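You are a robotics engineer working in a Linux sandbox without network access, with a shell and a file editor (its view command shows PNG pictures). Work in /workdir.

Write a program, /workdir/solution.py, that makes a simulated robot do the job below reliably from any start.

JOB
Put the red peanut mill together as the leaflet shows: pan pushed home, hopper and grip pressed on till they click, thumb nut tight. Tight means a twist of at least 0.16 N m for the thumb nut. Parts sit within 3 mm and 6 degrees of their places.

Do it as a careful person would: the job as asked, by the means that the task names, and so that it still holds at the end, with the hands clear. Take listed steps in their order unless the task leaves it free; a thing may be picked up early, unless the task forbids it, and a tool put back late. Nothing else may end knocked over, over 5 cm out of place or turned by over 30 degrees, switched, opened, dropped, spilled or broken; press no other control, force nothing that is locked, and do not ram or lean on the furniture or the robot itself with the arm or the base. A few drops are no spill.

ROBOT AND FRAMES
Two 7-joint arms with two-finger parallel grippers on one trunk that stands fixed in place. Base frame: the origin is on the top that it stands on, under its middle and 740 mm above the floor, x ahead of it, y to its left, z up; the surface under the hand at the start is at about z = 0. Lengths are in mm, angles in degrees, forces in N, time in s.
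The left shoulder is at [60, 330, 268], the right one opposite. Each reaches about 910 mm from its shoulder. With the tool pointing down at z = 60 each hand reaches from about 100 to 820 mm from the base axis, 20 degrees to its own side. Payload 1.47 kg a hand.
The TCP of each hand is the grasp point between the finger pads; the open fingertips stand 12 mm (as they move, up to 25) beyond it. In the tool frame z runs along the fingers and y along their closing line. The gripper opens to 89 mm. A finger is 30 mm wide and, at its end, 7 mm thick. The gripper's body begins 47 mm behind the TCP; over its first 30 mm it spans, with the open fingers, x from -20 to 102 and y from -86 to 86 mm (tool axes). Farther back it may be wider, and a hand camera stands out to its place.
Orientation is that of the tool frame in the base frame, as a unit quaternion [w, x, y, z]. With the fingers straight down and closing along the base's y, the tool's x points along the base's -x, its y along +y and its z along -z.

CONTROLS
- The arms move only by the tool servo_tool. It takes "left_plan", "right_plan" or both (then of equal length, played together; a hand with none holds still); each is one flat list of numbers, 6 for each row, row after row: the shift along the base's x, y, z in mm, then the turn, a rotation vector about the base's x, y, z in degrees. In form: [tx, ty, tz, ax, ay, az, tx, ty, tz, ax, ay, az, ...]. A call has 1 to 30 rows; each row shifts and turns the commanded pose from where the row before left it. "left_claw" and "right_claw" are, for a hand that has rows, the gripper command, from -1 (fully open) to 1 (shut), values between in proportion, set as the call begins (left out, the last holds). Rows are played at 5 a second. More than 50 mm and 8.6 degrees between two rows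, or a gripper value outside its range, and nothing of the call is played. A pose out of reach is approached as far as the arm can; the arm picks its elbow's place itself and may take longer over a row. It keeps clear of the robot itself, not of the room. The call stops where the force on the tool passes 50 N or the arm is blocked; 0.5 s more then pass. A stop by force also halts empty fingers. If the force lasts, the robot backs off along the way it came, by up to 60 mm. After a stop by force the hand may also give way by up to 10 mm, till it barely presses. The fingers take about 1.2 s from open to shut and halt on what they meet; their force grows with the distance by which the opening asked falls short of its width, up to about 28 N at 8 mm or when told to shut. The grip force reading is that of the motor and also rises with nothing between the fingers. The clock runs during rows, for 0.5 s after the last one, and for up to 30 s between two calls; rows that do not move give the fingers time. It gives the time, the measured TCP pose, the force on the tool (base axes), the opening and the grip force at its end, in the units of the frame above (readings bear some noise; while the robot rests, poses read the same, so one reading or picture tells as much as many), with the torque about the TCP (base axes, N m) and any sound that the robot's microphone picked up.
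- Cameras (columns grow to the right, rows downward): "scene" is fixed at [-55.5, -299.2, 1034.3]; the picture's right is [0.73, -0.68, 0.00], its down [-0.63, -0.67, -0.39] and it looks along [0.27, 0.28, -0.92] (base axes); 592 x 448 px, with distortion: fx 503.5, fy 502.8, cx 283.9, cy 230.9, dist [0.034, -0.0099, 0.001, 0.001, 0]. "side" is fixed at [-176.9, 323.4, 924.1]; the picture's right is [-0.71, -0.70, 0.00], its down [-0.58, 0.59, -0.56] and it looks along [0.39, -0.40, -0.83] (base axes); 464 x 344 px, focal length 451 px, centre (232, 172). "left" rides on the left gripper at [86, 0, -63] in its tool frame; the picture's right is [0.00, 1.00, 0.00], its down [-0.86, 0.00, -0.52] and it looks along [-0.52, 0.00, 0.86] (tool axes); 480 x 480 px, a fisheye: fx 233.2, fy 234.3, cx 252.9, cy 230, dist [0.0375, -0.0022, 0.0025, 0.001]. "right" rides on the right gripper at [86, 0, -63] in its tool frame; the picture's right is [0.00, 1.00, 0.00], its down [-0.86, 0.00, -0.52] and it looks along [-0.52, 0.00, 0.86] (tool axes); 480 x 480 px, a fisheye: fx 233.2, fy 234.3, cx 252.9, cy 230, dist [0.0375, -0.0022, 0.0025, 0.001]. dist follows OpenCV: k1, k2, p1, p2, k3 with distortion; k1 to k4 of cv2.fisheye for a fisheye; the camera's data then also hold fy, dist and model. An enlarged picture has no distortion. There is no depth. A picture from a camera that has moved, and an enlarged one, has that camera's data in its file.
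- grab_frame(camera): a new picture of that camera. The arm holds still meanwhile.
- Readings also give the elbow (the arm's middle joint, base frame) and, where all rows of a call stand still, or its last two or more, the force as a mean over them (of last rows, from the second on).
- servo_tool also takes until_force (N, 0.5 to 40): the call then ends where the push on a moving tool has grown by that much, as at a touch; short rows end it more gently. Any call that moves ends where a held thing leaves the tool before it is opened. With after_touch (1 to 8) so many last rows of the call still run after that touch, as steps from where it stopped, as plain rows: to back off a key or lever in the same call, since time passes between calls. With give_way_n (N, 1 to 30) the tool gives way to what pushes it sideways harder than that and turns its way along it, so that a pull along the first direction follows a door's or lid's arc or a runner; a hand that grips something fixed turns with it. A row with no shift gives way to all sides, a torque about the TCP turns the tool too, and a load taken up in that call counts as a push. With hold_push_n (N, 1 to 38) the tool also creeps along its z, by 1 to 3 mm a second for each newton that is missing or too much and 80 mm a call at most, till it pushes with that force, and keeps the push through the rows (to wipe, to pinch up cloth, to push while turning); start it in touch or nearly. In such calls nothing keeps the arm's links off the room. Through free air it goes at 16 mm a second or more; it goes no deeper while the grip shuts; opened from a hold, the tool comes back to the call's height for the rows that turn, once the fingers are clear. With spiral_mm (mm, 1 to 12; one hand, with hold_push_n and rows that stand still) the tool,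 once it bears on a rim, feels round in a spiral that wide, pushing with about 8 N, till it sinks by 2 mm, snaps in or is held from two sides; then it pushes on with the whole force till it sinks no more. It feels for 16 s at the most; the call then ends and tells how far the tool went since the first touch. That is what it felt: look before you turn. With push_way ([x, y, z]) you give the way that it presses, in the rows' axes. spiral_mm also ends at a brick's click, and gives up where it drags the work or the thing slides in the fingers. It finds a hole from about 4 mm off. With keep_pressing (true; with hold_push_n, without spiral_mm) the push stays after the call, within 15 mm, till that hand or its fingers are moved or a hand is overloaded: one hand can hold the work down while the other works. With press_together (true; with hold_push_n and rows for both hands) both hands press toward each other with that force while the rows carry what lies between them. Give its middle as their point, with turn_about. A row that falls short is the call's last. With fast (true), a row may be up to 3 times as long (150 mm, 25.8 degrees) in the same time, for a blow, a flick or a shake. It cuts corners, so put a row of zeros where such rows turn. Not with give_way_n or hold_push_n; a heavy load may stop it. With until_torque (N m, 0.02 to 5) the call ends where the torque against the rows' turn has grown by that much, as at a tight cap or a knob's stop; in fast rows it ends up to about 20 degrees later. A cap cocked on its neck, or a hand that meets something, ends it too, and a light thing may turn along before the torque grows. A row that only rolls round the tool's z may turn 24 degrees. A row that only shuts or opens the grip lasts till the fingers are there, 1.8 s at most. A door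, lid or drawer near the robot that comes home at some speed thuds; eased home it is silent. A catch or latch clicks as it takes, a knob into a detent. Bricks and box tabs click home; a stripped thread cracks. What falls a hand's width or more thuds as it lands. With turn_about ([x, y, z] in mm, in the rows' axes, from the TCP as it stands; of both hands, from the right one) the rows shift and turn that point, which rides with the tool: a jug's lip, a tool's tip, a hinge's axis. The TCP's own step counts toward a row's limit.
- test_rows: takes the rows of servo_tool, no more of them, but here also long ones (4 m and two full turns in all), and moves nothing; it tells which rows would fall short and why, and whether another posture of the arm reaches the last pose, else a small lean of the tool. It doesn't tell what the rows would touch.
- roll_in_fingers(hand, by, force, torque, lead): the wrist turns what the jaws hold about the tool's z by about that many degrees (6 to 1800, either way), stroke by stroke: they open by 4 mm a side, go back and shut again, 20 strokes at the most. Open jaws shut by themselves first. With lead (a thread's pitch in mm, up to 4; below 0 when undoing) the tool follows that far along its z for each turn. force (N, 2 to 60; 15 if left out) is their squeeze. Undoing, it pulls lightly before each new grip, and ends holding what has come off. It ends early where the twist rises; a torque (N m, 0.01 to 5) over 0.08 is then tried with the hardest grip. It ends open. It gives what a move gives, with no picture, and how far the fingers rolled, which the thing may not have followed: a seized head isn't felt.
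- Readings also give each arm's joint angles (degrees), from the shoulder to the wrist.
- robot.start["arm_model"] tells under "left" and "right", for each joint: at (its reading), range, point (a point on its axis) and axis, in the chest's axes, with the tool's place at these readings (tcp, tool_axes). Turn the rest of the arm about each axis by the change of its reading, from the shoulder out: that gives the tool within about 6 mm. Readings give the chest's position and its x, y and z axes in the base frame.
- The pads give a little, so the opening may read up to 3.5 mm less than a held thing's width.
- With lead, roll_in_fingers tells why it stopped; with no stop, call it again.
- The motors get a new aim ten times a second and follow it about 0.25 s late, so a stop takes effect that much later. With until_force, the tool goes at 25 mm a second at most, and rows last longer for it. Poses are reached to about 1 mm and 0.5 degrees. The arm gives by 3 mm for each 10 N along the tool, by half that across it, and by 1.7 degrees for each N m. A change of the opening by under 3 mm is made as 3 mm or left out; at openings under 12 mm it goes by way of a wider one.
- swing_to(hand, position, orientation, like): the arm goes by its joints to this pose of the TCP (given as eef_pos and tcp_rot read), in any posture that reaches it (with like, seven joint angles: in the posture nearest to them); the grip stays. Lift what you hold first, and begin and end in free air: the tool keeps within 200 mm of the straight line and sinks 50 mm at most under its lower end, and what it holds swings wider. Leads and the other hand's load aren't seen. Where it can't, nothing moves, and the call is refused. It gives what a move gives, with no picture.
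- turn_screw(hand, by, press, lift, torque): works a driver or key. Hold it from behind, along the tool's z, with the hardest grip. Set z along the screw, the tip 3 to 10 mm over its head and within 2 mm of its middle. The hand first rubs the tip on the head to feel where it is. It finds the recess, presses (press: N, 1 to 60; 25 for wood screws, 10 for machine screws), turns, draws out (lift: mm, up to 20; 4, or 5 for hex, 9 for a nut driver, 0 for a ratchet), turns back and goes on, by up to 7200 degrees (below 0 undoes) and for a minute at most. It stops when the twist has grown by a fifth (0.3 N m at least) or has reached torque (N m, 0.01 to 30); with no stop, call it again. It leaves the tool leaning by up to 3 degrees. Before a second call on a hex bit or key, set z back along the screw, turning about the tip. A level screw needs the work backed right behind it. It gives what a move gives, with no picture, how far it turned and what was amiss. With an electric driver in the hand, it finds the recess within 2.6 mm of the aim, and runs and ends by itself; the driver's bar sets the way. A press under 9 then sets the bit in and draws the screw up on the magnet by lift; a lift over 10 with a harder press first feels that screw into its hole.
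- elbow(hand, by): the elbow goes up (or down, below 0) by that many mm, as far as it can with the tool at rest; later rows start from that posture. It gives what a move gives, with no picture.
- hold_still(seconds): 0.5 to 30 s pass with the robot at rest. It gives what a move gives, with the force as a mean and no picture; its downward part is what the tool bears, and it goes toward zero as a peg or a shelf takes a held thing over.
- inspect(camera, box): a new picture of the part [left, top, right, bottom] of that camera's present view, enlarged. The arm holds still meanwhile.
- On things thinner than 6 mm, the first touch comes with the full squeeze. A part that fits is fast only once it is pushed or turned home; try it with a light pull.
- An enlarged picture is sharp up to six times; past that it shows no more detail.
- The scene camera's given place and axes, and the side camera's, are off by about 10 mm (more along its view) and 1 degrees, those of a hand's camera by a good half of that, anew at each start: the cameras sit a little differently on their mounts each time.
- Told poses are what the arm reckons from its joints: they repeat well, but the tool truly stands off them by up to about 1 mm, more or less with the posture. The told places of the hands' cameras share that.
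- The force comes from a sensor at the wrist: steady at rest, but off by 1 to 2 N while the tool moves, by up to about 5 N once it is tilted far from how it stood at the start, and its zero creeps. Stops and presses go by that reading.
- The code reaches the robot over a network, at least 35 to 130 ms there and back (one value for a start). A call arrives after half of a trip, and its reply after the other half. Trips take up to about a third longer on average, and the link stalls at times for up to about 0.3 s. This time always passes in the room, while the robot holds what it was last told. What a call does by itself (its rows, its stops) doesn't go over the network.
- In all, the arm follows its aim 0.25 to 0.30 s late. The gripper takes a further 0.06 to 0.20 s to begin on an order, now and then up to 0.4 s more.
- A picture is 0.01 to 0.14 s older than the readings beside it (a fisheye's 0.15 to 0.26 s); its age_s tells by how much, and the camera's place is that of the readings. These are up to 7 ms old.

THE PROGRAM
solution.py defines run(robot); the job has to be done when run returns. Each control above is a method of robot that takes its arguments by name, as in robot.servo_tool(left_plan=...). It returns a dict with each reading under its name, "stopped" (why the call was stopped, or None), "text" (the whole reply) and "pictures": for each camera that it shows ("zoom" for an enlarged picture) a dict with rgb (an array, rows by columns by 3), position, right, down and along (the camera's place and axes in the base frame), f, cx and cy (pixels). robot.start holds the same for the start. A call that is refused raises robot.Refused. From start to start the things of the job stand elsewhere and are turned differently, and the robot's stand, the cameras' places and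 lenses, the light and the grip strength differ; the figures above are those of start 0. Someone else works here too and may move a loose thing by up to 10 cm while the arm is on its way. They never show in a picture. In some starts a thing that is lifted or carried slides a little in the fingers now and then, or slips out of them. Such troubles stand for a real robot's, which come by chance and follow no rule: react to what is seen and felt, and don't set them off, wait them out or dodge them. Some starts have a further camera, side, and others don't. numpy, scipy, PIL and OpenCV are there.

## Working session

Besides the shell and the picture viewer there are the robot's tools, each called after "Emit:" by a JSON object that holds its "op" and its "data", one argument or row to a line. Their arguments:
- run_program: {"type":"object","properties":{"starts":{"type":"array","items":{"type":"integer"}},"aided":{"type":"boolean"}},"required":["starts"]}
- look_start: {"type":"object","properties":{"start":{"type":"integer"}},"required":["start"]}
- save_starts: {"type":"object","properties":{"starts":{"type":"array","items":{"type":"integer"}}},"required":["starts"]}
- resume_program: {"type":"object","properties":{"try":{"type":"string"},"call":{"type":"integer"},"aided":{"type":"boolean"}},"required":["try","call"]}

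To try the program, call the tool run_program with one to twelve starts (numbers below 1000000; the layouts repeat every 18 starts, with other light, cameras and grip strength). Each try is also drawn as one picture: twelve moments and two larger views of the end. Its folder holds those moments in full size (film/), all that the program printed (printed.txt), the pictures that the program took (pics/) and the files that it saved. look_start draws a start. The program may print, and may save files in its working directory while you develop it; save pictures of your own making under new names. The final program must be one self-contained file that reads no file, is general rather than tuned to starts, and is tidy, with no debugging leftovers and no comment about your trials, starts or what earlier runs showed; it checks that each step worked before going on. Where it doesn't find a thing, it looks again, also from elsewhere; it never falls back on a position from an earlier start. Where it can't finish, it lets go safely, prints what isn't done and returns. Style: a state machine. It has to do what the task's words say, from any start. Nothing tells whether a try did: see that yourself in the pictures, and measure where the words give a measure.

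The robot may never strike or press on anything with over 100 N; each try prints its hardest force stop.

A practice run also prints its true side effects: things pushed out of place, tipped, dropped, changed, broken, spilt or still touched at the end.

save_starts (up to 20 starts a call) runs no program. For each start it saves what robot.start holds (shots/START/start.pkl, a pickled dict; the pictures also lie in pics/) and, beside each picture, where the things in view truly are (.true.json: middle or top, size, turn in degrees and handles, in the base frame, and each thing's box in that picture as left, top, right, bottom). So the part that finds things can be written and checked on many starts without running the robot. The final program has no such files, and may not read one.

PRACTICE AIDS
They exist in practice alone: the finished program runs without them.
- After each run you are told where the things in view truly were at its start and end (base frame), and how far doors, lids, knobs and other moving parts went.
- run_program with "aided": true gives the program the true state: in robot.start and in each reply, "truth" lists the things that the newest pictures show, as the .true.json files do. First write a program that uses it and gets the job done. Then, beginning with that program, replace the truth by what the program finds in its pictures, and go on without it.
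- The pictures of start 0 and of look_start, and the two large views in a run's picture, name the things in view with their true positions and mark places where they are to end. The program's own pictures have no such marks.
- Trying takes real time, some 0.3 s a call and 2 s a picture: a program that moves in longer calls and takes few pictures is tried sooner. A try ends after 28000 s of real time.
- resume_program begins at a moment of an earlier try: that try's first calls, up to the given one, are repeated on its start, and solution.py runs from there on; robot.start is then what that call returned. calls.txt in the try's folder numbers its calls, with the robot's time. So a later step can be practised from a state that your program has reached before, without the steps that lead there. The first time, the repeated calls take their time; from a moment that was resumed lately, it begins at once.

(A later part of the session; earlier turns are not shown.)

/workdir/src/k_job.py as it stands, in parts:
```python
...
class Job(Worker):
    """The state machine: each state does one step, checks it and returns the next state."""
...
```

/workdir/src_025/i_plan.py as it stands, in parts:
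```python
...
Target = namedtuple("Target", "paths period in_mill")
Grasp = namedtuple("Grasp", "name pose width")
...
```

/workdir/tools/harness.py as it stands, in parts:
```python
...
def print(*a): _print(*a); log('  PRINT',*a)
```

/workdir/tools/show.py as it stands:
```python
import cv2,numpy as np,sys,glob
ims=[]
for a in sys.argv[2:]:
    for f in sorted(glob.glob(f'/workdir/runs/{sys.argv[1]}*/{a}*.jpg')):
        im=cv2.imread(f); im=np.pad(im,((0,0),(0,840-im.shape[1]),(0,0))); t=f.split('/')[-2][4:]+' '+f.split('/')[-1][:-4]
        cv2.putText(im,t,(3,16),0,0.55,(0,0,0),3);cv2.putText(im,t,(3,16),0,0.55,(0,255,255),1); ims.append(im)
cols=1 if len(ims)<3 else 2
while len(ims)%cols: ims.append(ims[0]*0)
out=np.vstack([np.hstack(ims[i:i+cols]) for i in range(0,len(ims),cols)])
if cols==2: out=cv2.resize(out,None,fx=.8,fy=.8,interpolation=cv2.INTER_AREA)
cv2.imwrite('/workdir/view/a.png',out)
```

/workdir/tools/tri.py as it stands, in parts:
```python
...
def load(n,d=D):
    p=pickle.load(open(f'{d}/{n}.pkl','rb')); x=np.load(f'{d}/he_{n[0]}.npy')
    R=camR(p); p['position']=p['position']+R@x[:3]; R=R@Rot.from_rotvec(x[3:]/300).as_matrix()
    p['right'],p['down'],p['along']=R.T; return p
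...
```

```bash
        if not self.screw_down(hand):
            raise Trouble("it didn't get tight")
        self.felt.add("nut")
        self.world.seats["nut"] = SEATS["nut"]
        self.let_go(hand)
        return self.verify

    def review(self):
        """Makes sure that the later steps haven't shaken the pan out, and takes the hands clear."""
        if not self.reviewed:
            self.part, self.reviewed = "pan", True
            return self.verify
        for hand in HANDS:
            self.retire(hand)
        print("The mill is assembled.")

    def recover(self):
        """Gets the hands free and goes on from what they hold."""
        self.free_hands()
        self.cameras = []
        if self.world.leaflet is None:
            return self.survey
        if any(self.load.values()):
            return self.gauge if self.part == "crank" and self.target.in_mill else self.carry
        if self.part is None:
            return self.choose
        self.world.loose.pop(self.part, None)
        last = self.last_seen.get(self.part)
        at_mill = last is not None and np.hypot(*(last - self.seat()[:3, 3])[:2]) < (100 if self.part == "pan" else 45)
        return self.verify if at_mill or self.part in self.world.seats else self.choose

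    def follow_mill(self):
        """Finds the mill anew, and how its crank is turned."""
        self.free_hands()
        world, last = self.world, self.world.mill
        world.mill = None
        try:
            found = (find_mill(views, world.assembly()) for views in self.searches(last[:3, 3]))
            last = next((place for place in found if place is not None), last)
        finally:
            world.mill = last
        views = self.close_views(apply(last, (0, 0, 90)), 125)
        fit = Fit(world.assembly(), last, views, (4, 4, 0.7, 0.2, 0.2, 2))
        if fit.score < 0.3:
            raise Moved("the mill wasn't found")
        world.mill = level(fit.pose, BOARD_TOP)
        if "crank" in world.seats:
            guesses = [world.mill @ turn(EZ, spin) @ world.seats["crank"] for spin in range(0, 360, 12)]
            fit = best_fit(BODIES["crank"], guesses, views, (0.6, 0.6, 0.6, 1, 1, 6), world.mounted("crank"),
                           pivot=np.zeros(3))
            world.turn_crank(inv(world.mill) @ fit.pose)
        return self.recover

    def give_up(self):
        """Sets down what is held, takes the hands clear and tells what is left."""
        with contextlib.suppress(Trouble):
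            self.free_hands()
            if any(self.load.values()):
                self.target = self.planner.staging(self.part)
                self.carry()()
        for hand in HANDS:
            with contextlib.suppress(Trouble):
                if self.load[hand]:
                    self.exits[hand] = [self.rig.tool(hand)]
                    self.creep(hand, shift(z=-self.rig.tool(hand)[2, 3]) @ self.rig.tool(hand))
                    self.let_go(hand)
                self.retire(hand)
        print("Not done:", ", ".join(name for name in ORDER if not self.done(name)) or "the last check")


def run(robot):
    Job(robot).run()
EOF
sed -i 's/^import functools/import contextlib\nimport functools/' src/a_head.py
python3 - <<'EOF'
def sub(f,a,b):
    s=open(f).read(); assert a in s,(f,a); open(f,'w').write(s.replace(a,b,1))
f='/workdir/tools/harness.py'
sub(f,'''def _e(self,hand,start,way,distances,limit):
    rig=self.rig;''','''def _e(self,hand,goals,way,limit):
    start=goals[-1] if limit<3.5 or limit==8 else goals[min(1,len(goals)-1)]
    rig=self.rig;''')
sub(f,'_ease(self,hand,start,way,distances,limit)','_ease(self,hand,goals,way,limit)')
sub(f,"if STOP_AFTER in job.finished and","if STOP_AFTER and job.done(STOP_AFTER) and")
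sub(f,'''d=f"to {(inv(s.world.mill)@d[2])[:3,3]}''','''d=f"to {(inv(s.world.mill)@d[2])[:3,3]}''')
sub(f,"_SKIP=(",'''_sm=solve_mount
def solve_mount(s,*a):
    r=_sm(s,*a); log('   mount',len(s),[round(f.score,2) for _,f in s],'miss',round(r[2],2)); return r
def _anch(s,r,views,point,name,place):
    fs=[f for f in _FITS if f.args[0][0][0] is BODIES['crank']]
    if fs and name!='crank': f=fs[-1]; log(f"   crank {np.round(f.scores,2).tolist()} n{f.points}",_d(f.pose,s.world.mill@SEATS['crank'],s.world.mill))
_an=Worker.anchor
def _a2(s,*a):
    try: return _an(s,*a)
    finally: _anch(s,None,*a)
Worker.anchor=_a2
wrapm(Job,'follow_mill',lambda s,r:log('   mill',s.world.mill[:3,3],round(heading(s.world.mill[:3,0]),1),[round(f.score,2) for f in _FITS[-3:]]))
_SKIP=(''')
sub(f,"extra=[l for l in r['text'].split('\\n') if not l.startswith(('left','right','chest','time','truth'))]","extra=[l for l in r['text'].split('\\n') if not l.startswith(('left','right','chest','time','truth','stops so far'))]")
sub(f,"dict(job.setbacks))","dict(job.setbacks),'mill',job.world.mill[:3,3],round(heading(job.world.mill[:3,0]),1))")
EOF
cat > tools/t_plan.py <<'EOF'
exec(open('/workdir/tools/dev.py').read())
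for s in map(int,sys.argv[1:]):
    w,arms=world_of(s); P=Planner(arms,w); line=f'{s:2d}'; notes=[]
    for n in ORDER:
        tg=P.seating(n); o=P.picks(n,w.loose[n],tg)
        if o:
            f=P.fittings(o[0].hand,o[0].detail,tg); short=0
            if f and n=='pan': short=-(inv(w.mill@w.seat(n))@f[0].detail[-1])[1,3].round()
            line+=f" {n[:3]} {o[0].hand[0]}{o[0].cost:4.1f}"+('' if f else '!')
            if n in PUSHES and not P.pushes(n,short): line+=' NOPUSH'
            if o[0].cost>7 and f:
                notes.append(f"   {n} {describe(o[0].detail.pose)} sl {angle(o[0].way[-1][:3,2],-EZ):.0f} at {w.loose[n][:2,3].round()}\n     pick "+explain(arms,o[0],w.things(n),o[0].detail.width+GAPE)+'\n     fit  '+explain(arms,f[0],w.things(n),o[0].detail.width+GAPE))
        else: line+=f' {n[:3]} NONE'
        if not o or o[0].cost>8:
            o=P.picks(n,w.loose[n],P.staging(n))
            notes.append(f"   {n:6s} staging at {w.loose[n][:2,3].round()} "+(f"{o[0].hand[0]} {o[0].cost:4.1f} {describe(o[0].detail.pose)}" if o else 'NO PICK'))
        w.loose.pop(n); w.seats[n]=SEATS[n]
    print('\n'.join([line]+notes),flush=True)
EOF
tools/mk.sh; (OMP_NUM_THREADS=1 python3 tools/t_plan.py 0 1 2 3 4 5 6 7 8 > /tmp/p1.txt 2>&1 &  OMP_NUM_THREADS=1 python3 tools/t_plan.py 9 10 11 12 13 14 15 16 17 > /tmp/p2.txt 2>&1; wait); cat /tmp/p1.txt /tmp/p2.txt
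```

```text
built
 0 pan r 5.0 bur l 5.2 aug l 1.5 hop r 1.3 cov l 2.2 cra r 1.7 nut l 1.4 gri r 4.4
 1 pan r 2.0 bur r 3.7 aug r10.5 hop l 1.4 cov l 2.2 cra r 2.1 nut l 1.4 gri r 3.0
   auger yaw   15 lean   75 at [-20.  -5.  82.] sl 21 at [ 293. -259.]
     pick pads table 2.1; shell ? 25.0; strain 6.3 links ? 25 self 54 q [-22, 8, -20, 159, -130, -30, 11]
     fit  pads mill 13.1; shell ? 25.0; strain 1.0 links ? 25 self 287 q [29, 31, -1, 110, 59, 96, 34]
   auger  staging at [ 293. -259.] r 11.5 yaw -165 lean  -75 at [-20.  -5.  82.]
 2 pan r 2.7 bur l 3.9 aug r 1.0 hop r 1.6 cov l 2.1 cra l 2.4 nut r 1.8 gri l 4.6
 3 pan r 2.7 bur r 4.4 aug r 1.2 hop l 1.3 cov l 1.9 cra r 2.3 nut l 2.5 gri r 3.2
 4 pan r 2.8 bur l 4.0 aug r 0.8 hop l 1.6 cov l 2.2 cra l 2.2 nut l 1.4 gri l 4.0
 5 pan l 2.9 bur r 3.4 aug l 1.1 hop l 0.9 cov r 1.9 cra r 3.6 nut r 1.4 gri l 4.5
 6 pan l 2.1 bur r 3.7 aug r 0.9 hop r 1.0 cov l 2.4 cra r 2.4 nut r 1.4 gri l 4.2
 7 pan r 6.8 bur r 3.7 aug r 1.1 hop l 1.2 cov l 1.9 cra l 3.0 nut l 1.4 gri l 4.0
 8 pan l 2.7 bur l 3.1 aug r 0.8 hop l 1.1 cov l 1.9 cra r 1.7 nut NONE gri r 3.4
   nut    staging at [211. 353.] r  6.6 yaw  -30 lean   45 at [-10.   6.  31.]
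 9 pan r 2.1 bur l 3.3 aug r 4.9 hop l 1.0 cov l 2.2 cra r 2.3 nut l12.0 gri r 3.1
   nut yaw -165 lean    0 at [ 0.  0. 27.] sl 0 at [252. 431.]
     pick pads table 3.0; shell ? 25.0; strain 7.8 links ? 25 self 70 q [89, -14, -107, 152, 150, -27, -155]
     fit  pads crank 12.2; shell ? 25.0; strain 0.1 links ? 25 self 217 q [51, -16, -8, 139, -3, 57, -6]
   nut    staging at [252. 431.] l  2.6 yaw -165 lean   30 at [-0. -0. 33.]
10 pan r 2.7 bur r 2.9 aug r 7.2 hop r 1.2 cov l 2.3 cra l 2.4 nut l 1.4 gri r 3.4
   auger yaw  -30 lean   90 at [-20.  12.  76.] sl 31 at [ 193. -311.]
     pick pads table 2.4; shell table 17.1; strain 3.0 links ? 25 self 40 q [-3, -14, -21, 168, -9, 56, -88]
     fit  pads mill 13.2; shell mill 16.6; strain 1.2 links ? 25 self 222 q [26, 28, -7, 129, 69, 102, 20]
11 pan l 1.9 bur r 2.9 aug l 1.0 hop l 1.5 cov r 2.3 cra l 3.1 nut r 1.6 gri r 2.6
12 pan l 9.6 bur r 3.0 aug r 3.4 hop l 1.2 cov l 2.1 cra l 2.8 nut l 1.4 gri r 3.8
   pan yaw   90 lean    0 at [-0.  2. 26.] sl 14 at [126.  91.]
     pick pads table 6.2; shell stand 18.1; strain 7.3 links stand 23 self 85 q [-11, -31, 86, 155, -135, -27, 139]
     fit  pads mill 7.3; shell mill 14.0; strain 0.5 links stand 25 self 239 q [78, 16, -1, 131, 1, 33, -101]
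   pan    staging at [126.  91.] l  6.8 yaw  -90 lean  -15 at [ 0. 18. 33.]
13 pan r 2.7 bur r 3.7 aug r 0.8 hop l 1.1 cov l 1.9 cra l 2.3 nut r 5.3 gri r 4.1
14 pan l 5.0 bur r 3.9 aug l 1.0 hop l 1.0 cov l 1.9 cra l 2.8 nut r 1.5 gri r 4.5
15 pan l 4.7 bur r 4.1 aug l 1.0 hop l 1.6 cov l 1.9 cra l 2.1 nut NONE gri r 5.8
   nut    staging at [493. 320.] l  3.6 yaw  165 lean  -45 at [-7.  2. 33.]
16 pan r 1.9 bur r 3.3 aug NONE hop l 1.3 cov r 2.5 cra NONE nut l 1.4 gri r 3.1
   auger  staging at [ 169. -210.] NO PICK
   crank  staging at [ 395. -181.] NO PICK
17 pan l 2.0 bur r 3.7 aug r 0.8 hop r 1.0 cov l 2.5 cra l 2.0 nut r 1.4 gri l 3.7
```

Emit:
{"op": "run_program", "data": {
  "starts": [34,26,33,27]
}}

```text
start 34: the program ran to its end; ended at 514 s after 322 calls; force stops 0; side effects: none; picture: runs/026_start34/film.png
truly, at the start (base frame, mm): peanut mill middle [313.0, 29.0, 90.0], turned -175.0 degrees; catch pan middle [283.0, 168.0, 26.0], turned -92.0 degrees; ring burr middle [196.0, -105.0, 20.0], turned -77.0 degrees; auger middle [126.0, -224.0, 15.0], turned 106.0 degrees; hopper cover middle [138.0, 197.0, 9.0], turned -114.0 degrees; crank middle [422.0, -160.0, 25.0], turned -145.0 degrees; hopper middle [322.0, 266.0, 36.0], turned -98.0 degrees; thumb nut middle [438.0, 327.0, 16.0], turned -141.0 degrees; crank grip middle [403.0, -316.0, 14.0], turned -129.0 degrees; mill leaflet middle [610.0, 25.0, 133.0], turned -90.0 degrees; mill board middle [335.0, 31.0, 12.0], turned -92.0 degrees
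truly, at the end (base frame, mm): peanut mill middle [313.0, 29.0, 90.0], turned -175.0 degrees; catch pan middle [314.0, 26.0, 36.0], turned -175.0 degrees; ring burr middle [315.0, 9.0, 82.0], turned -175.0 degrees; auger middle [126.0, -224.0, 15.0], turned 106.0 degrees; hopper cover middle [138.0, 197.0, 9.0], turned -114.0 degrees; crank middle [422.0, -160.0, 25.0], turned -145.0 degrees; hopper middle [322.0, 266.0, 36.0], turned -98.0 degrees; thumb nut middle [438.0, 327.0, 16.0], turned -141.0 degrees; crank grip middle [403.0, -316.0, 14.0], turned -129.0 degrees
auger, pick: no way was found
auger, pick: no way was found
auger, pick: no way was found
auger, pick: no way was found
auger, pick: no way was found
auger, pick: no way was found
auger, pick: no way was found
auger, pick: no way was found
Not done: auger, hopper, cover, crank, nut, grip

start 26: the program ran to its end; ended at 890 s after 601 calls; force stops 0; side effects: none; picture: runs/026_start26/film.png
truly, at the start (base frame, mm): peanut mill middle [346.0, 60.0, 90.0], turned 165.0 degrees; catch pan middle [201.0, 132.0, 25.0], turned -15.0 degrees; ring burr middle [192.0, -102.0, 18.0], turned 63.0 degrees; auger middle [447.0, -147.0, 54.0], turned 94.0 degrees; hopper cover middle [440.0, 271.0, 17.0], turned -156.0 degrees; crank middle [397.0, -83.0, 29.0], turned 165.0 degrees; hopper middle [357.0, 368.0, 36.0], turned 60.0 degrees; thumb nut middle [205.0, 353.0, 12.0], turned -101.0 degrees; crank grip middle [414.0, -228.0, 16.0], turned -143.0 degrees; mill board middle [347.0, 98.0, 12.0], turned -91.0 degrees; mill leaflet middle [611.0, 66.0, 133.0], turned -91.0 degrees
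truly, at the end (base frame, mm): peanut mill middle [346.0, 60.0, 90.0], turned 165.0 degrees; catch pan middle [345.0, 57.0, 36.0], turned 165.0 degrees; ring burr middle [341.0, 40.0, 82.0], turned 164.0 degrees; auger middle [341.0, 41.0, 116.0], turned 164.0 degrees; hopper cover middle [341.0, 40.0, 140.0], turned 159.0 degrees; crank middle [306.0, 51.0, 162.0], turned 164.0 degrees; hopper middle [341.0, 40.0, 110.0], turned 15.0 degrees; thumb nut middle [205.0, 353.0, 12.0], turned -101.0 degrees; crank grip middle [415.0, -228.0, 16.0], turned -142.0 degrees
burr, pick: the burr isn't in the right hand
burr, pick: the burr isn't in the right hand
crank, carry: it has shifted in the fingers
nut, pick: no way was found
nut, pick: no way was found
nut, pick: no way was found
nut, pick: no way was found
nut, pick: no way was found
nut, pick: no way was found
nut, pick: no way was found
nut, pick: no way was found
Not done: nut, grip

start 33: the program ran to its end; ended at 987 s after 556 calls; force stops 0; side effects: none; picture: runs/026_start33/film.png
truly, at the start (base frame, mm): peanut mill middle [299.0, 84.0, 90.0], turned -90.0 degrees; catch pan middle [373.0, 362.0, 26.0], turned 43.0 degrees; ring burr middle [271.0, -201.0, 20.0], turned 17.0 degrees; auger middle [115.0, -99.0, 46.0], turned -110.0 degrees; hopper cover middle [408.0, 224.0, 17.0], turned 177.0 degrees; crank middle [336.0, -76.0, 25.0], turned -29.0 degrees; hopper middle [260.0, 353.0, 36.0], turned -161.0 degrees; thumb nut middle [498.0, 320.0, 12.0], turned -83.0 degrees; crank grip middle [458.0, -261.0, 14.0], turned -67.0 degrees; mill board middle [349.0, 83.0, 12.0], turned -90.0 degrees; mill leaflet middle [606.0, 76.0, 133.0], turned -89.0 degrees
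truly, at the end (base frame, mm): peanut mill middle [299.0, 84.0, 90.0], turned -91.0 degrees; catch pan middle [302.0, 84.0, 36.0], turned -91.0 degrees; ring burr middle [319.0, 84.0, 82.0], turned -91.0 degrees; auger middle [319.0, 84.0, 116.0], turned -89.0 degrees; hopper cover middle [319.0, 84.0, 140.0], turned 146.0 degrees; crank middle [320.0, 48.0, 163.0], turned -89.0 degrees; hopper middle [319.0, 84.0, 110.0], turned 153.0 degrees; thumb nut middle [319.0, 84.0, 169.0], turned -44.0 degrees; crank grip middle [320.0, 8.0, 177.0], turned 148.0 degrees; mill board middle [349.0, 84.0, 12.0], turned -90.0 degrees; mill leaflet middle [606.0, 76.0, 133.0], turned -89.0 degrees
nut, carry: it has shifted in the fingers
The mill is assembled.

start 27: the program ran to its end; ended at 1036 s after 599 calls; force stops 0; side effects: none; picture: runs/026_start27/film.png
truly, at the start (base frame, mm): peanut mill middle [338.0, 59.0, 90.0], turned -5.0 degrees; catch pan middle [155.0, 188.0, 24.0], turned 49.0 degrees; ring burr middle [214.0, 59.0, 20.0], turned -94.0 degrees; auger middle [285.0, -336.0, 15.0], turned 171.0 degrees; hopper cover middle [402.0, 339.0, 17.0], turned -155.0 degrees; crank middle [274.0, 215.0, 21.0], turned 110.0 degrees; hopper middle [359.0, 219.0, 36.0], turned -78.0 degrees; thumb nut middle [252.0, 431.0, 8.0], turned 37.0 degrees; crank grip middle [279.0, -150.0, 22.0], turned 156.0 degrees; mill leaflet middle [600.0, 64.0, 133.0], turned -91.0 degrees; mill board middle [310.0, 48.0, 12.0], turned -94.0 degrees
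truly, at the end (base frame, mm): peanut mill middle [338.0, 59.0, 90.0], turned -5.0 degrees; catch pan middle [338.0, 62.0, 36.0], turned -5.0 degrees; ring burr middle [339.0, 79.0, 82.0], turned -5.0 degrees; auger middle [340.0, 79.0, 116.0], turned 83.0 degrees; hopper cover middle [340.0, 79.0, 140.0], turned 156.0 degrees; crank middle [375.0, 74.0, 163.0], turned -7.0 degrees; hopper middle [340.0, 79.0, 110.0], turned -98.0 degrees; thumb nut middle [340.0, 79.0, 169.0], turned -173.0 degrees; crank grip middle [415.0, 70.0, 178.0], turned 172.0 degrees
grip, press: no way was found
grip, press: no way was found
grip, press: no way was found
grip, press: no way was found
grip, press: no way was found
grip, press: no way was found
grip, press: no way was found
grip, press: no way was found
Not done: grip
```

```bash
cd /workdir; cut -c1-220 runs/026_start26/log.txt | grep -v -E "^   (confirm|measure|ease|verify)" | head -90; echo; awk '/burr pick/,/burr insert/' runs/026_start26/log.txt | cut -c1-200
```

```text
0 None survey (sim 0, real 0)
   mount 3 [0.54, 0.56, 0.56] miss 0.52
   mount 4 [0.52, 0.54, 0.56, 0.57] miss 0.36
   examine 69 pan [0.58, 0.57] n1032 [200.6 131.9  25.3] tilt 14 yaw -15 
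   examine 75 hopper [0.65, 0.66] n595 [356.8 368.2  36.6] tilt 0 yaw 0 
   POSTURE OFF 79 [ 31.   3. -12. 122. -13.  71. -35.] [18.5, 3.2, 1.0, 121.8, -14.0, 71.4, -33.9]
   examine 81 cover [0.71, 0.68] n674 [440.1 271.6  18.2] tilt 1 yaw 0 
   examine 88 crank [0.63, 0.66] n727 [397.2 -84.1  30. ] tilt 0 yaw 165 
   examine 94 burr [0.71, 0.53] n937 [ 192.6 -102.2   19. ] tilt 14 yaw 63 
   examine 100 auger [0.57, 0.47] n214 [ 447.1 -147.7   53.6] tilt 0 yaw -0 
   examine 106 nut [0.65, 0.74] n360 [205.  353.5  13.5] tilt 49 yaw 171 
   examine 112 grip [0.71, 0.72] n428 [ 414.4 -228.6   16.6] tilt 104 yaw 115 
112 pan pick (sim 173, real 185)
   begin left cost 2.7 w14 yaw 90 lean 15 at [ -0.  -27.3  33.4] q [82, -27, -1, 154, -21, 67, -12]
   > 121 l  p [185.2, 83.9, 37.7] F [-0.5, -0.2, 0.1] w 14.0
123 pan carry (sim 197, real 206)
   begin left cost 0.8 to [ -0.  -39.   11.5] in_mill True q [28, -23, -11, 141, 12, 62, 87]
129 pan insert (sim 206, real 218)
153 pan verify (sim 241, real 252)
156 pan press (sim 242, real 255)
   > 157 r  p [378.0, 21.2, 347.1] F [0.5, 0.1, -0.2] w 0.0
   begin right cost 0.4 (0, 0) q [62, 18, -6, 101, 2, 61, -20]
170 pan verify (sim 269, real 277)
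172 burr pick (sim 270, real 279)
   begin right cost 3.1 w51 yaw 135 lean 45 at [ 3.6 -3.6 40.1] q [56, -12, -7, 138, 12, 82, 30]
   > 182 r  p [191.5, -100.6, 47.2] F [0.4, 0.0, 0.1] w 50.8
   > 184 r ['heard: thud', 'stopped in row 3 (right hand): the held thing left the tool'] p [190.9, -97.0, 146.1] F [0.8, 0.4, -0.1] w 30.4
  PRINT burr, pick: the burr isn't in the right hand
!! TROUBLE
185 burr recover (sim 295, real 303)
186 burr seek (sim 296, real 304)
   examine 198 burr [0.7, 0.54] n937 [186.4 -98.7  18.2] tilt 12 yaw 66 
198 burr pick (sim 312, real 320)
   begin right cost 3.1 w51 yaw 135 lean 45 at [ 3.6 -3.6 40.1] q [57, -9, -6, 137, 13, 84, 28]
   > 206 r  p [186.3, -97.4, 46.2] F [0.2, -0.1, 0.1] w 50.8
   > 207 r ['stopped in row 3 (right hand): the held thing left the tool'] p [185.9, -94.7, 86.6] F [0.4, -0.2, -0.2] w 28.0
  PRINT burr, pick: the burr isn't in the right hand
!! TROUBLE
209 burr recover (sim 334, real 342)
210 burr seek (sim 336, real 343)
   examine 222 burr [0.68, 0.54] n944 [187.2 -98.3  18. ] tilt 12 yaw 67 
222 burr pick (sim 351, real 359)
   begin right cost 3.1 w51 yaw 135 lean 45 at [ 3.6 -3.6 40.1] q [57, -9, -6, 136, 12, 85, 27]
   > 230 r  p [187.2, -95.9, 46.1] F [0.4, 0.0, 0.0] w 50.8
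232 burr carry (sim 373, real 384)
   begin right cost 1.1 to [ 0.  0. 62.] in_mill True q [80, 21, -12, 95, -30, 95, -46]
240 burr insert (sim 385, real 400)
256 burr verify (sim 407, real 427)
259 auger pick (sim 408, real 429)
   begin right cost 0.8 w19 yaw -150 lean 0 at [ 0.   0.  82.7] q [36, -7, -11, 126, -1, 61, -4]
   > 271 r  p [447.4, -147.6, 90.7] F [0.0, -0.1, -0.1] w 17.6
273 auger carry (sim 438, real 460)
   POSTURE OFF 275 [ 60.  -2.  -7. 112.  -0.  70.  -7.] [46.5, -2.4, 6.3, 111.9, 0.5, 70.5, -7.5]
   begin right cost 0.1 to [ 0.  0. 62.] in_mill True q [60, -2, -7, 112, 0, 70, -7]
279 auger insert (sim 443, real 472)
306 auger verify (sim 473, real 521)
309 hopper pick (sim 474, real 524)
   begin left cost 1.1 w59 yaw 180 lean 15 at [ 3.6 -0.  55.4] q [9, -18, -14, 139, -5, 74, -2]
   > 318 l  p [361.3, 368.4, 63.9] F [0.0, 0.0, 0.6] w 58.4
320 hopper carry (sim 501, real 559)
   begin left cost 0.2 to [ 0.  0. 74.] in_mill True q [54, 0, -8, 112, 0, 83, 1]
329 hopper insert (sim 514, real 587)
345 hopper verify (sim 537, real 618)
348 hopper press (sim 538, real 622)
   begin left cost 0.1 (46, 0) q [55, -15, -8, 121, -2, 74, 2]
   > 362 l ['heard: snap'] p [341.6, 38.5, 159.8] F [-2.5, 2.9, 19.9] w 45.2
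   > 363 l ['stopped in row 1 (left hand): the held thing left the tool'] p [339.3, 41.8, 163.4] F [0.0, -0.1, 0.2] w 46.4
365 hopper verify (sim 565, real 652)
367 cover pick (sim 566, real 654)
   begin left cost 1.9 w59 yaw 180 lean 0 at [ 0.  -0.  29.9] q [21, -12, -12, 140, -3, 52, 11]
   > 376 l  p [440.3, 271.9, 39.2] F [-0.3, -0.1, 0.4] w 58.8
378 cover carry (sim 590, real 682)
   begin left cost 0.1 to [  0.   0. 123.] in_mill True q [54, -12, -8, 131, -2, 61, 2]
384 cover insert (sim 596, real 691)
403 cover verify (sim 616, real 715)
406 crank gauge (sim 617, real 718)
   gauge 413 square [0.74, 0.54] n466 [ 0.3 -0.9  0.3] [ -0.    0.  -22.4] 
   square -37.4
413 crank pick (sim 627, real 727)
   begin right cost 1.8 w29 yaw 15 lean 0 at [-0.  -0.  26.5] q [42, -2, -10, 129, 0, 53, 33]
   > 426 r  p [430.4, -93.8, 42.5] F [0.0, 0.1, 0.3] w 28.8
428 crank carry (sim 657, real 755)
   POSTURE OFF 430 [ 60.  -0.  -7. 119.  -0.  61.  90.] [44.8, -0.6, 8.0, 119.2, 0.1, 61.3, 89.8]
   begin right cost 0.2 to [  0.    0.  143.3] in_mill True q [60, 0, -7, 119, 0, 61, 90]
  PRINT crank, carry: it has shifted in the fingers
!! TROUBLE
435 crank recover (sim 666, real 770)
435 crank gauge (sim 666, real 770)
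   gauge 442 square [0.63, 0.55] n485 [0.  0.1 0.6] [ 0.1 -0.  23. ] 
   square -37.0

172 burr pick (sim 270, real 279)
   begin right cost 3.1 w51 yaw 135 lean 45 at [ 3.6 -3.6 40.1] q [56, -12, -7, 138, 12, 82, 30]
   confirm 177 burr [0.7] n466 [-1.   0.1  0.1] [-0.2 -0.1 -0.1] 
   confirm 180 burr [0.65] n394 [-0.3  0.1  0.1] [ 0.1  0.2 -0. ] 
   > 182 r  p [191.5, -100.6, 47.2] F [0.4, 0.0, 0.1] w 50.8
   > 184 r ['heard: thud', 'stopped in row 3 (right hand): the held thing left the tool'] p [190.9, -97.0, 146.1] F [0.8, 0.4, -0.1] w 30.4
  PRINT burr, pick: the burr isn't in the right hand
!! TROUBLE
185 burr recover (sim 295, real 303)
186 burr seek (sim 296, real 304)
   examine 198 burr [0.7, 0.54] n937 [186.4 -98.7  18.2] tilt 12 yaw 66 
198 burr pick (sim 312, real 320)
   begin right cost 3.1 w51 yaw 135 lean 45 at [ 3.6 -3.6 40.1] q [57, -9, -6, 137, 13, 84, 28]
   confirm 201 burr [0.71] n468 [-1.4 -0.  -0.2] [-0.1 -0.  -0.2] 
   confirm 204 burr [0.65] n395 [0.4 0.4 0.1] [0.  0.1 0.1] 
   > 206 r  p [186.3, -97.4, 46.2] F [0.2, -0.1, 0.1] w 50.8
   > 207 r ['stopped in row 3 (right hand): the held thing left the tool'] p [185.9, -94.7, 86.6] F [0.4, -0.2, -0.2] w 28.0
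  PRINT burr, pick: the burr isn't in the right hand
!! TROUBLE
209 burr recover (sim 334, real 342)
210 burr seek (sim 336, real 343)
   examine 222 burr [0.68, 0.54] n944 [187.2 -98.3  18. ] tilt 12 yaw 67 
222 burr pick (sim 351, real 359)
   begin right cost 3.1 w51 yaw 135 lean 45 at [ 3.6 -3.6 40.1] q [57, -9, -6, 136, 12, 85, 27]
   confirm 225 burr [0.72] n468 [-1.1 -0.2 -0.2] [-0.1 -0.1 -0. ] 
   confirm 228 burr [0.65] n395 [ 0.2 -0.1  0.1] [-0.   0.1 -0.1] 
   > 230 r  p [187.2, -95.9, 46.1] F [0.4, 0.0, 0.0] w 50.8
232 burr carry (sim 373, real 384)
   begin right cost 1.1 to [ 0.  0. 62.] in_mill True q [80, 21, -12, 95, -30, 95, -46]
   measure 240 burr [0.65, 0.56] n599 [-0.6  0.5  0.2] [-0.1 -0.1  0.3] [0.46/515 [0.1 0.5 0.3]] [0.49/531 [-0.4 -0.3 -0.3]]
240 burr insert (sim 385, real 400)
```

View /workdir/runs/026_start33/film.png

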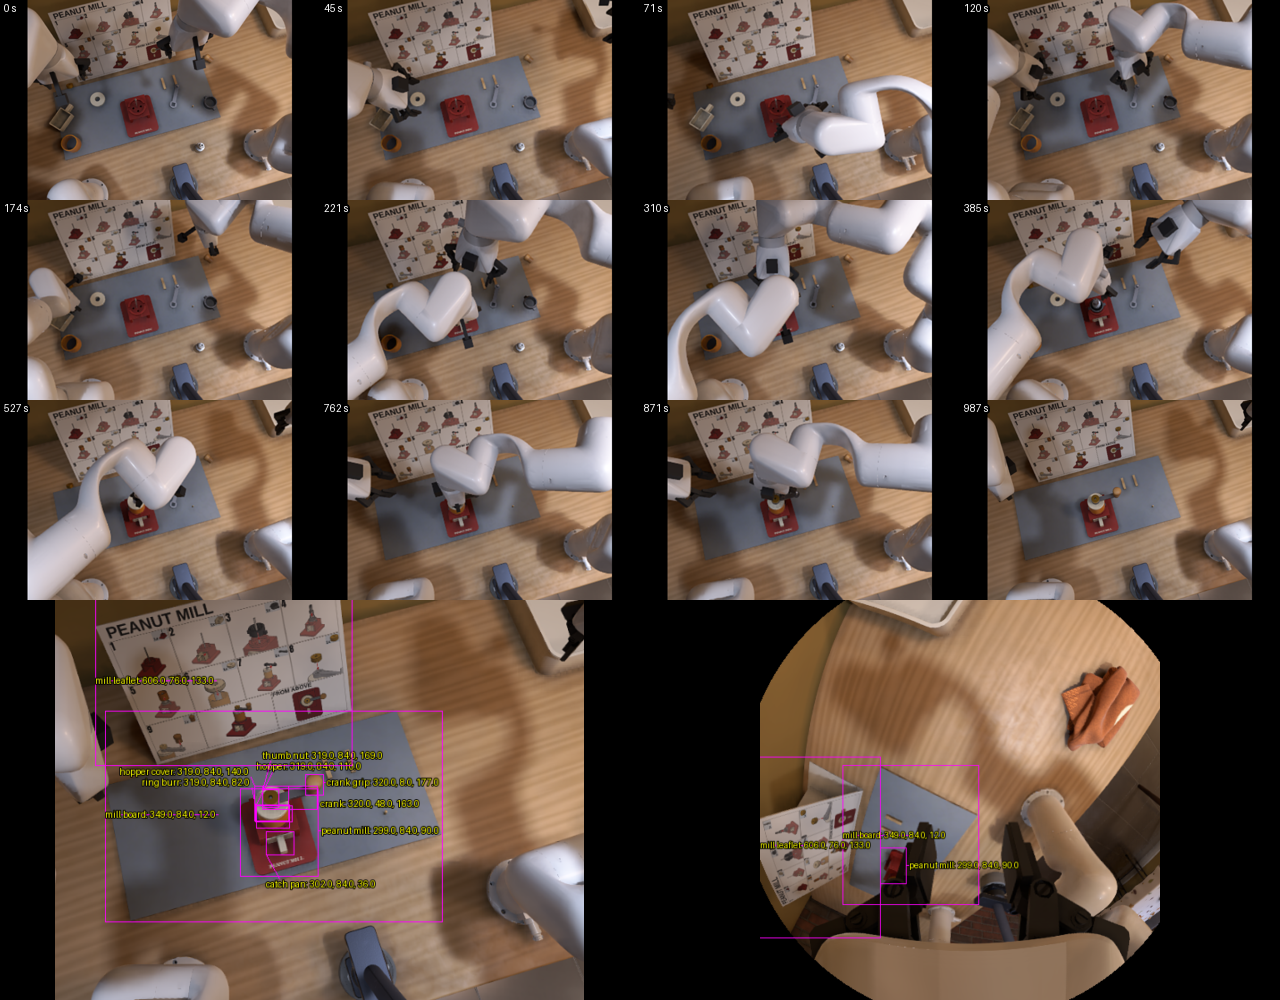

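```bash
cd /workdir && cat >> tools/dev.py <<'EOF'
class _R:
    Refused=Exception
def job_at(run,call=None):
    f=sorted(glob.glob(f'/workdir/runs/{run}/ck_*.pkl')); f=f[-1] if call is None else f'/workdir/runs/{run}/ck_{call:04d}.pkl'
    c=pickle.load(open(f,'rb')); r=_R(); r.start=c['start']; job=Job(r)
    job.rig.now=c['now']; job.rig.mounts,job.rig.aims=c['rig']; job.world.__dict__.update(c['world']); job.__dict__.update(c['job'])
    job.load={h:Grasp(*g) if g else None for h,g in job.load.items()}; job.target=Target(*job.target) if job.target else None
    return job
EOF
awk '/grip pick/,0' runs/026_start27/log.txt | cut -c1-200 | head -24; awk '/nut pick/,/nut verify/' runs/026_start27/log.txt | cut -c1-200; awk '/nut pick/,0' runs/026_start26/log.txt | cut -c1-200 | head -12;  grep -E "examine|begin" runs/026_start34/log.txt | head -14
```

```text
508 grip pick (sim 895, real 1070)
   > 509 r ['head pan, tilt: [5.8, 62.4]'] p [338.8, 78.9, 247.4] F [-0.3, 0.8, 0.7] w 42.3
   > 510 swing_to ['head pan, tilt: [5.8, 62.4]']
   begin right cost 3.1 w29 yaw 180 lean -45 at [-19.1   0.   36.2] q [29, -6, -11, 136, 23, 83, 34]
   > 511 hold_still ['head pan, tilt: [5.8, 62.4]']
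   confirm 512 grip [0.66] n200 [-1.6 -4.9 -0.5] [-0.2 -0.5 -3.4] 
   > 513 r ['head pan, tilt: [5.8, 62.4]'] p [289.6, -158.5, 92.7] F [0.8, 1.0, 1.1] w 42.3
   > 514 hold_still ['head pan, tilt: [5.8, 62.4]']
   confirm 515 grip [0.53] n168 [-0.7 -0.3 -0.3] [-0.  -0.1  0.1] 
   > 516 r ['head pan, tilt: [5.8, 62.4]'] p [288.6, -160.5, 42.3] F [0.7, 0.7, 1.6] w 42.3
   > 517 r ['head pan, tilt: [5.8, 62.4]'] p [288.8, -160.4, 42.5] F [0.7, 0.7, 1.6] w 28.7
   > 518 r ['head pan, tilt: [5.8, 62.4]'] p [290.1, -159.2, 92.7] F [0.6, 0.4, 1.2] w 28.7
   > 519 r ['head pan, tilt: [5.8, 62.4]'] p [291.0, -159.1, 171.5] F [0.7, 0.5, 1.3] w 28.7
519 grip carry (sim 920, real 1093)
   > 520 swing_to ['head pan, tilt: [5.8, 62.4]']
   > 521 swing_to ['head pan, tilt: [5.8, 62.4]']
   > 522 swing_to ['head pan, tilt: [5.8, 62.4]']
   begin right cost 1.1 to [ 75.3  -2.6 149.9] in_mill True q [79, 20, -15, 99, -37, 77, 115]
   > 523 swing_to ['head pan, tilt: [5.8, 62.4]']
   > 524 swing_to ['head pan, tilt: [5.8, 62.4]']
   > 525 swing_to ['head pan, tilt: [5.8, 62.4]']
   > 526 hold_still ['head pan, tilt: [5.8, 62.4]']
   crank [0.6, 0.53] n348 [-0.2 -0.1  0.5] [ 0.3  3.1 -2.1]
   measure 528 grip [0.41, 0.56] n318 [-0.1 -0.4  0.9] [-1.1 -0.   0.1] [0.52/473 [-1.5  0.6  0.4]] [0.57/1329 [-0.4 -0.5  0.4]]
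431 nut pick (sim 612, real 724)
   > 432 l ['head pan, tilt: [5.8, 62.4]'] p [218.0, 125.4, 383.6] F [-0.9, -0.1, 0.8] w 40.9
   > 433 swing_to ['head pan, tilt: [5.8, 62.4]']
   > 434 swing_to ['head pan, tilt: [5.8, 62.4]']
   > 435 swing_to ['head pan, tilt: [5.8, 62.4]']
   begin left cost 2.6 w27 yaw -150 lean 30 at [-0.3 -0.2 32.9] q [-11, -19, -17, 146, -3, 82, 6]
   > 436 hold_still ['head pan, tilt: [5.8, 62.4]']
   confirm 437 nut [0.66] n170 [0.5 0.4 0.1] [-0.1  0.1 -0. ] 
   > 438 l ['head pan, tilt: [5.8, 62.4]'] p [253.5, 432.6, 84.3] F [-1.2, -0.3, -0.4] w 40.9
   > 439 hold_still ['head pan, tilt: [5.8, 62.4]']
   confirm 440 nut [0.68] n177 [ 0.6  0.  -0.1] [ 0.1 -0.1  0. ] 
   > 441 l ['head pan, tilt: [5.8, 62.4]'] p [254.4, 432.3, 35.1] F [-0.9, -0.5, -0.6] w 40.9
   > 442 l ['head pan, tilt: [5.8, 62.4]'] p [254.4, 432.4, 35.1] F [-1.0, -0.3, -0.7] w 26.9
   > 443 l ['head pan, tilt: [5.8, 62.4]'] p [253.7, 432.3, 84.5] F [-1.3, -0.4, -1.2] w 26.9
   > 444 l ['head pan, tilt: [5.8, 62.4]'] p [253.5, 432.6, 162.6] F [-1.2, -0.4, -1.2] w 26.9
444 nut carry (sim 643, real 755)
   > 445 swing_to ['head pan, tilt: [5.8, 62.4]']
   > 446 swing_to ['head pan, tilt: [5.8, 62.4]']
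   begin left cost 0.6 to [ 10.2 147.5  -0. ] in_mill False q [33, 0, -11, 126, -4, 83, -6]
   > 447 swing_to ['head pan, tilt: [5.8, 62.4]']
   > 448 swing_to ['head pan, tilt: [5.8, 62.4]']
   > 449 swing_to ['head pan, tilt: [5.8, 62.4]']
   > 450 swing_to ['head pan, tilt: [5.8, 62.4]']
   > 451 hold_still ['head pan, tilt: [5.8, 62.4]']
   measure 453 nut [0.57, 0.52] n298 [-2.3  1.7 -2.4] [ 0.3 -0.2  0.1] 
453 nut set_down (sim 656, real 776)
   > 454 l ['head pan, tilt: [5.8, 62.4]'] p [363.4, 223.0, 63.3] F [-0.8, -0.6, -0.7] w 26.9
   > 455 l ['head pan, tilt: [5.8, 62.4]'] p [363.5, 222.9, 51.2] F [-0.6, -0.9, -0.4] w 26.9
   > 456 l ['head pan, tilt: [5.8, 62.4]'] p [363.5, 223.4, 47.2] F [-0.8, 0.2, -0.6] w 26.9
   > 457 l ['head pan, tilt: [5.8, 62.4]'] p [363.8, 223.3, 45.2] F [-0.7, -0.7, -0.7] w 26.9
   > 458 l ['head pan, tilt: [5.8, 62.4]'] p [363.9, 223.3, 43.1] F [-0.6, -0.5, -0.6] w 26.9
   > 459 l ['head pan, tilt: [5.8, 62.4]'] p [364.1, 223.2, 42.9] F [-1.3, -0.2, 2.9] w 26.9
   ease 459 -10.0:0.7 -6.0:0.4 -4.0:0.2 -1.9:0.2 -1.7:0.4/F4,1
   > 460 l ['head pan, tilt: [5.8, 62.4]'] p [364.0, 223.1, 41.0] F [-0.8, -0.4, 0.4] w 40.9
   > 461 l ['head pan, tilt: [5.8, 62.4]'] p [363.7, 223.7, 171.9] F [-0.7, -0.4, -0.2] w 40.9
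   > 462 swing_to ['head pan, tilt: [5.8, 62.4]']
   > 463 swing_to ['head pan, tilt: [5.8, 62.4]']
   > 464 swing_to ['head pan, tilt: [5.8, 62.4]']
   > 465 swing_to ['head pan, tilt: [5.8, 62.4]']
   > 466 swing_to ['head pan, tilt: [5.8, 62.4]']
   > 467 hold_still ['head pan, tilt: [5.8, 62.4]']
   > 469 swing_to ['head pan, tilt: [5.8, 62.4]']
   > 470 hold_still ['head pan, tilt: [5.8, 62.4]']
   examine 471 nut [0.73, 0.81] n341 [363.2 224.3  16.9] tilt 0 yaw -60 
471 nut pick (sim 686, real 810)
   > 472 swing_to ['head pan, tilt: [5.8, 62.4]']
   > 473 swing_to ['head pan, tilt: [5.8, 62.4]']
   > 474 swing_to ['head pan, tilt: [5.8, 62.4]']
   > 475 swing_to ['head pan, tilt: [5.8, 62.4]']
   > 476 swing_to ['head pan, tilt: [5.8, 62.4]']
   begin right cost 1.7 w27 yaw -60 lean 0 at [-0.   0.  27.1] q [65, 35, -5, 78, 3, 67, -1]
   > 477 hold_still ['head pan, tilt: [5.8, 62.4]']
   confirm 478 nut [0.75] n173 [-1.5  0.4  0.2] [-0.1 -0.3  0. ] 
   > 479 r ['head pan, tilt: [5.8, 62.4]'] p [361.5, 224.6, 86.1] F [-0.2, 0.5, 0.6] w 42.7
   > 480 hold_still ['head pan, tilt: [5.8, 62.4]']
   confirm 481 nut [0.74] n169 [0.1 0.3 0.2] [ 0.  -0.2  0. ] 
   > 482 r ['head pan, tilt: [5.8, 62.4]'] p [362.0, 224.1, 36.2] F [0.1, 0.6, 1.0] w 42.7
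   > 483 r ['head pan, tilt: [5.8, 62.4]'] p [361.6, 224.4, 36.2] F [-0.4, 0.5, 0.6] w 26.9
   > 484 r ['head pan, tilt: [5.8, 62.4]'] p [361.1, 224.3, 86.2] F [0.3, 0.1, -0.2] w 26.9
   > 485 r ['head pan, tilt: [5.8, 62.4]'] p [361.5, 224.9, 164.4] F [-0.1, 0.7, 0.0] w 26.9
485 nut carry (sim 714, real 838)
   > 486 swing_to ['head pan, tilt: [5.8, 62.4]']
   > 487 swing_to ['head pan, tilt: [5.8, 62.4]']
   begin right cost 0.1 to [  0.   0. 163.] in_mill True q [63, 5, -7, 112, 1, 63, 0]
   > 488 swing_to ['head pan, tilt: [5.8, 62.4]']
   > 489 hold_still ['head pan, tilt: [5.8, 62.4]']
   crank [0.56, 0.59] n677 [-0.3 -0.1  0.5] [-0.1  3.8 -2. ]
   measure 491 nut [0.65, 0.58] n310 [ 0.7 -0.3 -1.3] [-0.3  0.   0. ] [0.57/1038 [-0.7  0.5  0.7]] [0.59/1042 [ 1.3  0.2 -0.2]]
491 nut insert (sim 720, real 846)
   > 492 r ['head pan, tilt: [5.8, 62.4]'] p [338.9, 79.5, 206.8] F [0.3, 0.7, 0.3] w 26.9
   > 493 hold_still ['head pan, tilt: [5.8, 62.4]']
   crank [0.57, 0.67] n604 [-0.2 -0.1  0.5] [-0.2  3.6 -1.8]
   measure 495 nut [0.61, 0.57] n310 [-0.   0.2  0.1] [0.2 0.3 0. ] [0.58/912 [-0.9 -0.3  0.7]] [0.63/752 [ 1.1 -0.5 -0.2]]
   > 496 r ['head pan, tilt: [5.8, 62.4]'] p [338.8, 79.5, 206.5] F [-0.1, 0.7, 0.2] w 26.9
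   > 497 r ['head pan, tilt: [5.8, 62.4]'] p [338.8, 79.3, 204.3] F [0.3, 0.6, 0.4] w 26.9
   > 498 r ['head pan, tilt: [5.8, 62.4]'] p [338.7, 79.7, 202.0] F [0.2, 0.6, 0.2] w 26.9
   > 499 r ['head pan, tilt: [5.8, 62.4]'] p [338.9, 79.7, 200.5] F [0.2, 0.4, 0.2] w 26.9
   > 500 r ['head pan, tilt: [5.8, 62.4]'] p [338.8, 79.6, 198.0] F [-0.2, 0.3, 0.0] w 26.9
   ease 500 -6.1:0.1 -3.8:0.3 -2.3:0.4 0.2:0.2
   > 501 roll_in_fingers ['head pan, tilt: [5.8, 62.4]', 'fingers rolled: 1050.0', 'strokes: 7']
   > 502 roll_in_fingers ['head pan, tilt: [5.8, 62.4]', 'fingers rolled: 900.0', 'strokes: 6']
   > 503 roll_in_fingers ['head pan, tilt: [5.8, 62.4]', 'fingers rolled: 309.0', 'strokes: 4', 'stopped: the twist at the wrist rose to the torque asked for']
   > 504 r ['head pan, tilt: [5.8, 62.4]'] p [339.1, 78.8, 192.2] F [-0.2, 0.1, 1.1] w 39.5
   > 505 r ['head pan, tilt: [5.8, 62.4]'] p [338.7, 78.8, 247.6] F [-0.2, 0.8, 0.6] w 39.5
505 nut verify (sim 894, real 1066)
482 nut pick (sim 721, real 854)
   REFUSED swing_to it found no way there; nothing moved [ 86.  29.  -7.  96.  -1.  34. 102.]
   REFUSED swing_to it found no way there; nothing moved [ 86.  29.  -7.  96.  -1.  34. 102.]
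  PRINT nut, pick: no way was found
!! TROUBLE
485 nut recover (sim 728, real 860)
485 nut seek (sim 728, real 860)
   examine 497 nut [0.64, 0.76] n363 [205.2 353.8  13.6] tilt 47 yaw -180 
497 nut pick (sim 743, real 874)
   REFUSED swing_to it found no way there; nothing moved [ 85.  30.  -6.  95.   0.  35. 101.]
   REFUSED swing_to it found no way there; nothing moved [ 85.  30.  -6.  95.   0.  35. 101.]
  PRINT nut, pick: no way was found
   examine 72 pan [0.62, 0.63] n1005 [282.9 168.3  25.8] tilt 0 yaw -92 
   examine 78 hopper [0.74, 0.77] n594 [321.5 266.1  36.6] tilt 0 yaw -0 
   examine 84 cover [0.74, 0.8] n678 [137.8 196.3  10.2] tilt 1 yaw -0 
   examine 90 crank [0.27, 0.3] n720 [ 415.8 -164.7   25.3] tilt 26 yaw 34 
   examine 96 crank [0.17, 0.17] n657 [ 123.8 -222.8   12.8] tilt 15 yaw -161 
   examine 102 crank [0.22, 0.21] n749 [ 124.2 -215.1   28.2] tilt 26 yaw -166 
   examine 108 crank [0.14, 0.41] n318 [296.9 219.   11.9] tilt 7 yaw -1 
   examine 118 burr [0.62, 0.71] n924 [ 196.7 -104.9   20.9] tilt 0 yaw 103 
   examine 124 auger [0.45, 0.53] n422 [ 125.7 -223.6   15.1] tilt 92 yaw 33 
   examine 130 nut [0.77, 0.82] n341 [439.  327.8  17.1] tilt 0 yaw -0 
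   examine 136 grip [0.6, 0.46] n353 [ 404.2 -316.2   14.3] tilt 83 yaw -83 
   begin right cost 1.9 w14 yaw 90 lean 0 at [ -0.  -24.   35.6] q [75, 15, -4, 108, 1, 57, -108]
   begin right cost 0.8 to [  0.  -59.   11.5] in_mill True q [68, 14, -6, 100, 1, 66, -32]
   begin right cost 0.4 (0, 0) q [67, 11, -6, 111, 1, 58, -34]
```

```bash
cd /workdir && python3 tools/show.py 026_start34 0090 0124 && python3 -c "
import json,glob
for t in json.load(open('shots/16/pics/000_scene.true.json'))['things']:
    if t['name'] in('crank','auger'): print(t)
"; grep -i head shots/9/pics/../*.txt 2>/dev/null | head -3; python3 - <<'EOF'
import pickle
for s in range(18):
    st=pickle.load(open(f'/workdir/shots/{s}/start.pkl','rb')); print(s,[k for k in st if 'head' in k],list(st['pictures']),[round(v) for v in st['pictures']['scene']['position']],st['chest position'])
EOF
```

```text
{'name': 'auger', 'centre': [126.0, -224.0, 15.0], 'size': [34.0, 34.0, 91.0], 'yaw': 106.0, 'tilt': 92, 'foot_top_z': [-8.0, 37.0], 'box': [398, 239, 430, 283]}
{'name': 'crank', 'centre': [422.0, -160.0, 25.0], 'size': [100.0, 29.0, 26.0], 'yaw': -145.0, 'tilt': 26, 'foot_top_z': [6.0, 44.0], 'box': [336, 128, 373, 160]}
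0 [] ['scene', 'right', 'left', 'side'] [-56, -299, 1034] [0.1, -0.3, 268.1]
1 [] ['scene', 'right', 'left', 'side'] [16, -74, 1046] [0.2, -0.1, 268.1]
2 [] ['scene', 'right', 'left', 'side'] [50, 126, 1007] [0.0, 0.2, 268.0]
3 [] ['scene', 'right', 'left', 'side'] [-36, 154, 970] [0.0, -0.3, 268.3]
4 [] ['scene', 'right', 'left', 'side'] [-26, -17, 984] [0.0, -0.1, 267.8]
5 [] ['scene', 'right', 'left', 'side'] [-22, -43, 999] [-0.2, 0.0, 268.0]
6 [] ['scene', 'right', 'left', 'side'] [64, -257, 1041] [-0.0, -0.0, 268.0]
7 [] ['scene', 'right', 'left', 'side'] [-240, -148, 1328] [0.1, -0.1, 267.9]
8 [] ['scene', 'right', 'left', 'side'] [-35, 101, 990] [0.0, -0.0, 268.0]
9 [] ['scene', 'right', 'left', 'side'] [-45, -98, 1032] [0.1, 0.0, 268.0]
10 [] ['scene', 'right', 'left', 'side'] [-45, -93, 1040] [0.2, 0.0, 268.1]
11 [] ['scene', 'right', 'left', 'side'] [66, -30, 1024] [0.1, -0.1, 268.0]
12 [] ['scene', 'right', 'left', 'side'] [27, -49, 1045] [-0.0, -0.1, 267.9]
13 [] ['scene', 'right', 'left', 'side'] [48, 203, 962] [0.0, -0.1, 268.0]
14 [] ['scene', 'right', 'left', 'side'] [100, -212, 1012] [-0.1, -0.2, 268.0]
15 [] ['scene', 'right', 'left', 'side'] [43, 143, 1024] [-0.2, -0.0, 267.9]
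16 [] ['scene', 'right', 'left', 'side'] [-133, 104, 1026] [-0.1, 0.0, 268.1]
17 [] ['scene', 'right', 'left', 'side'] [-16, 12, 999] [0.0, -0.0, 268.1]
```

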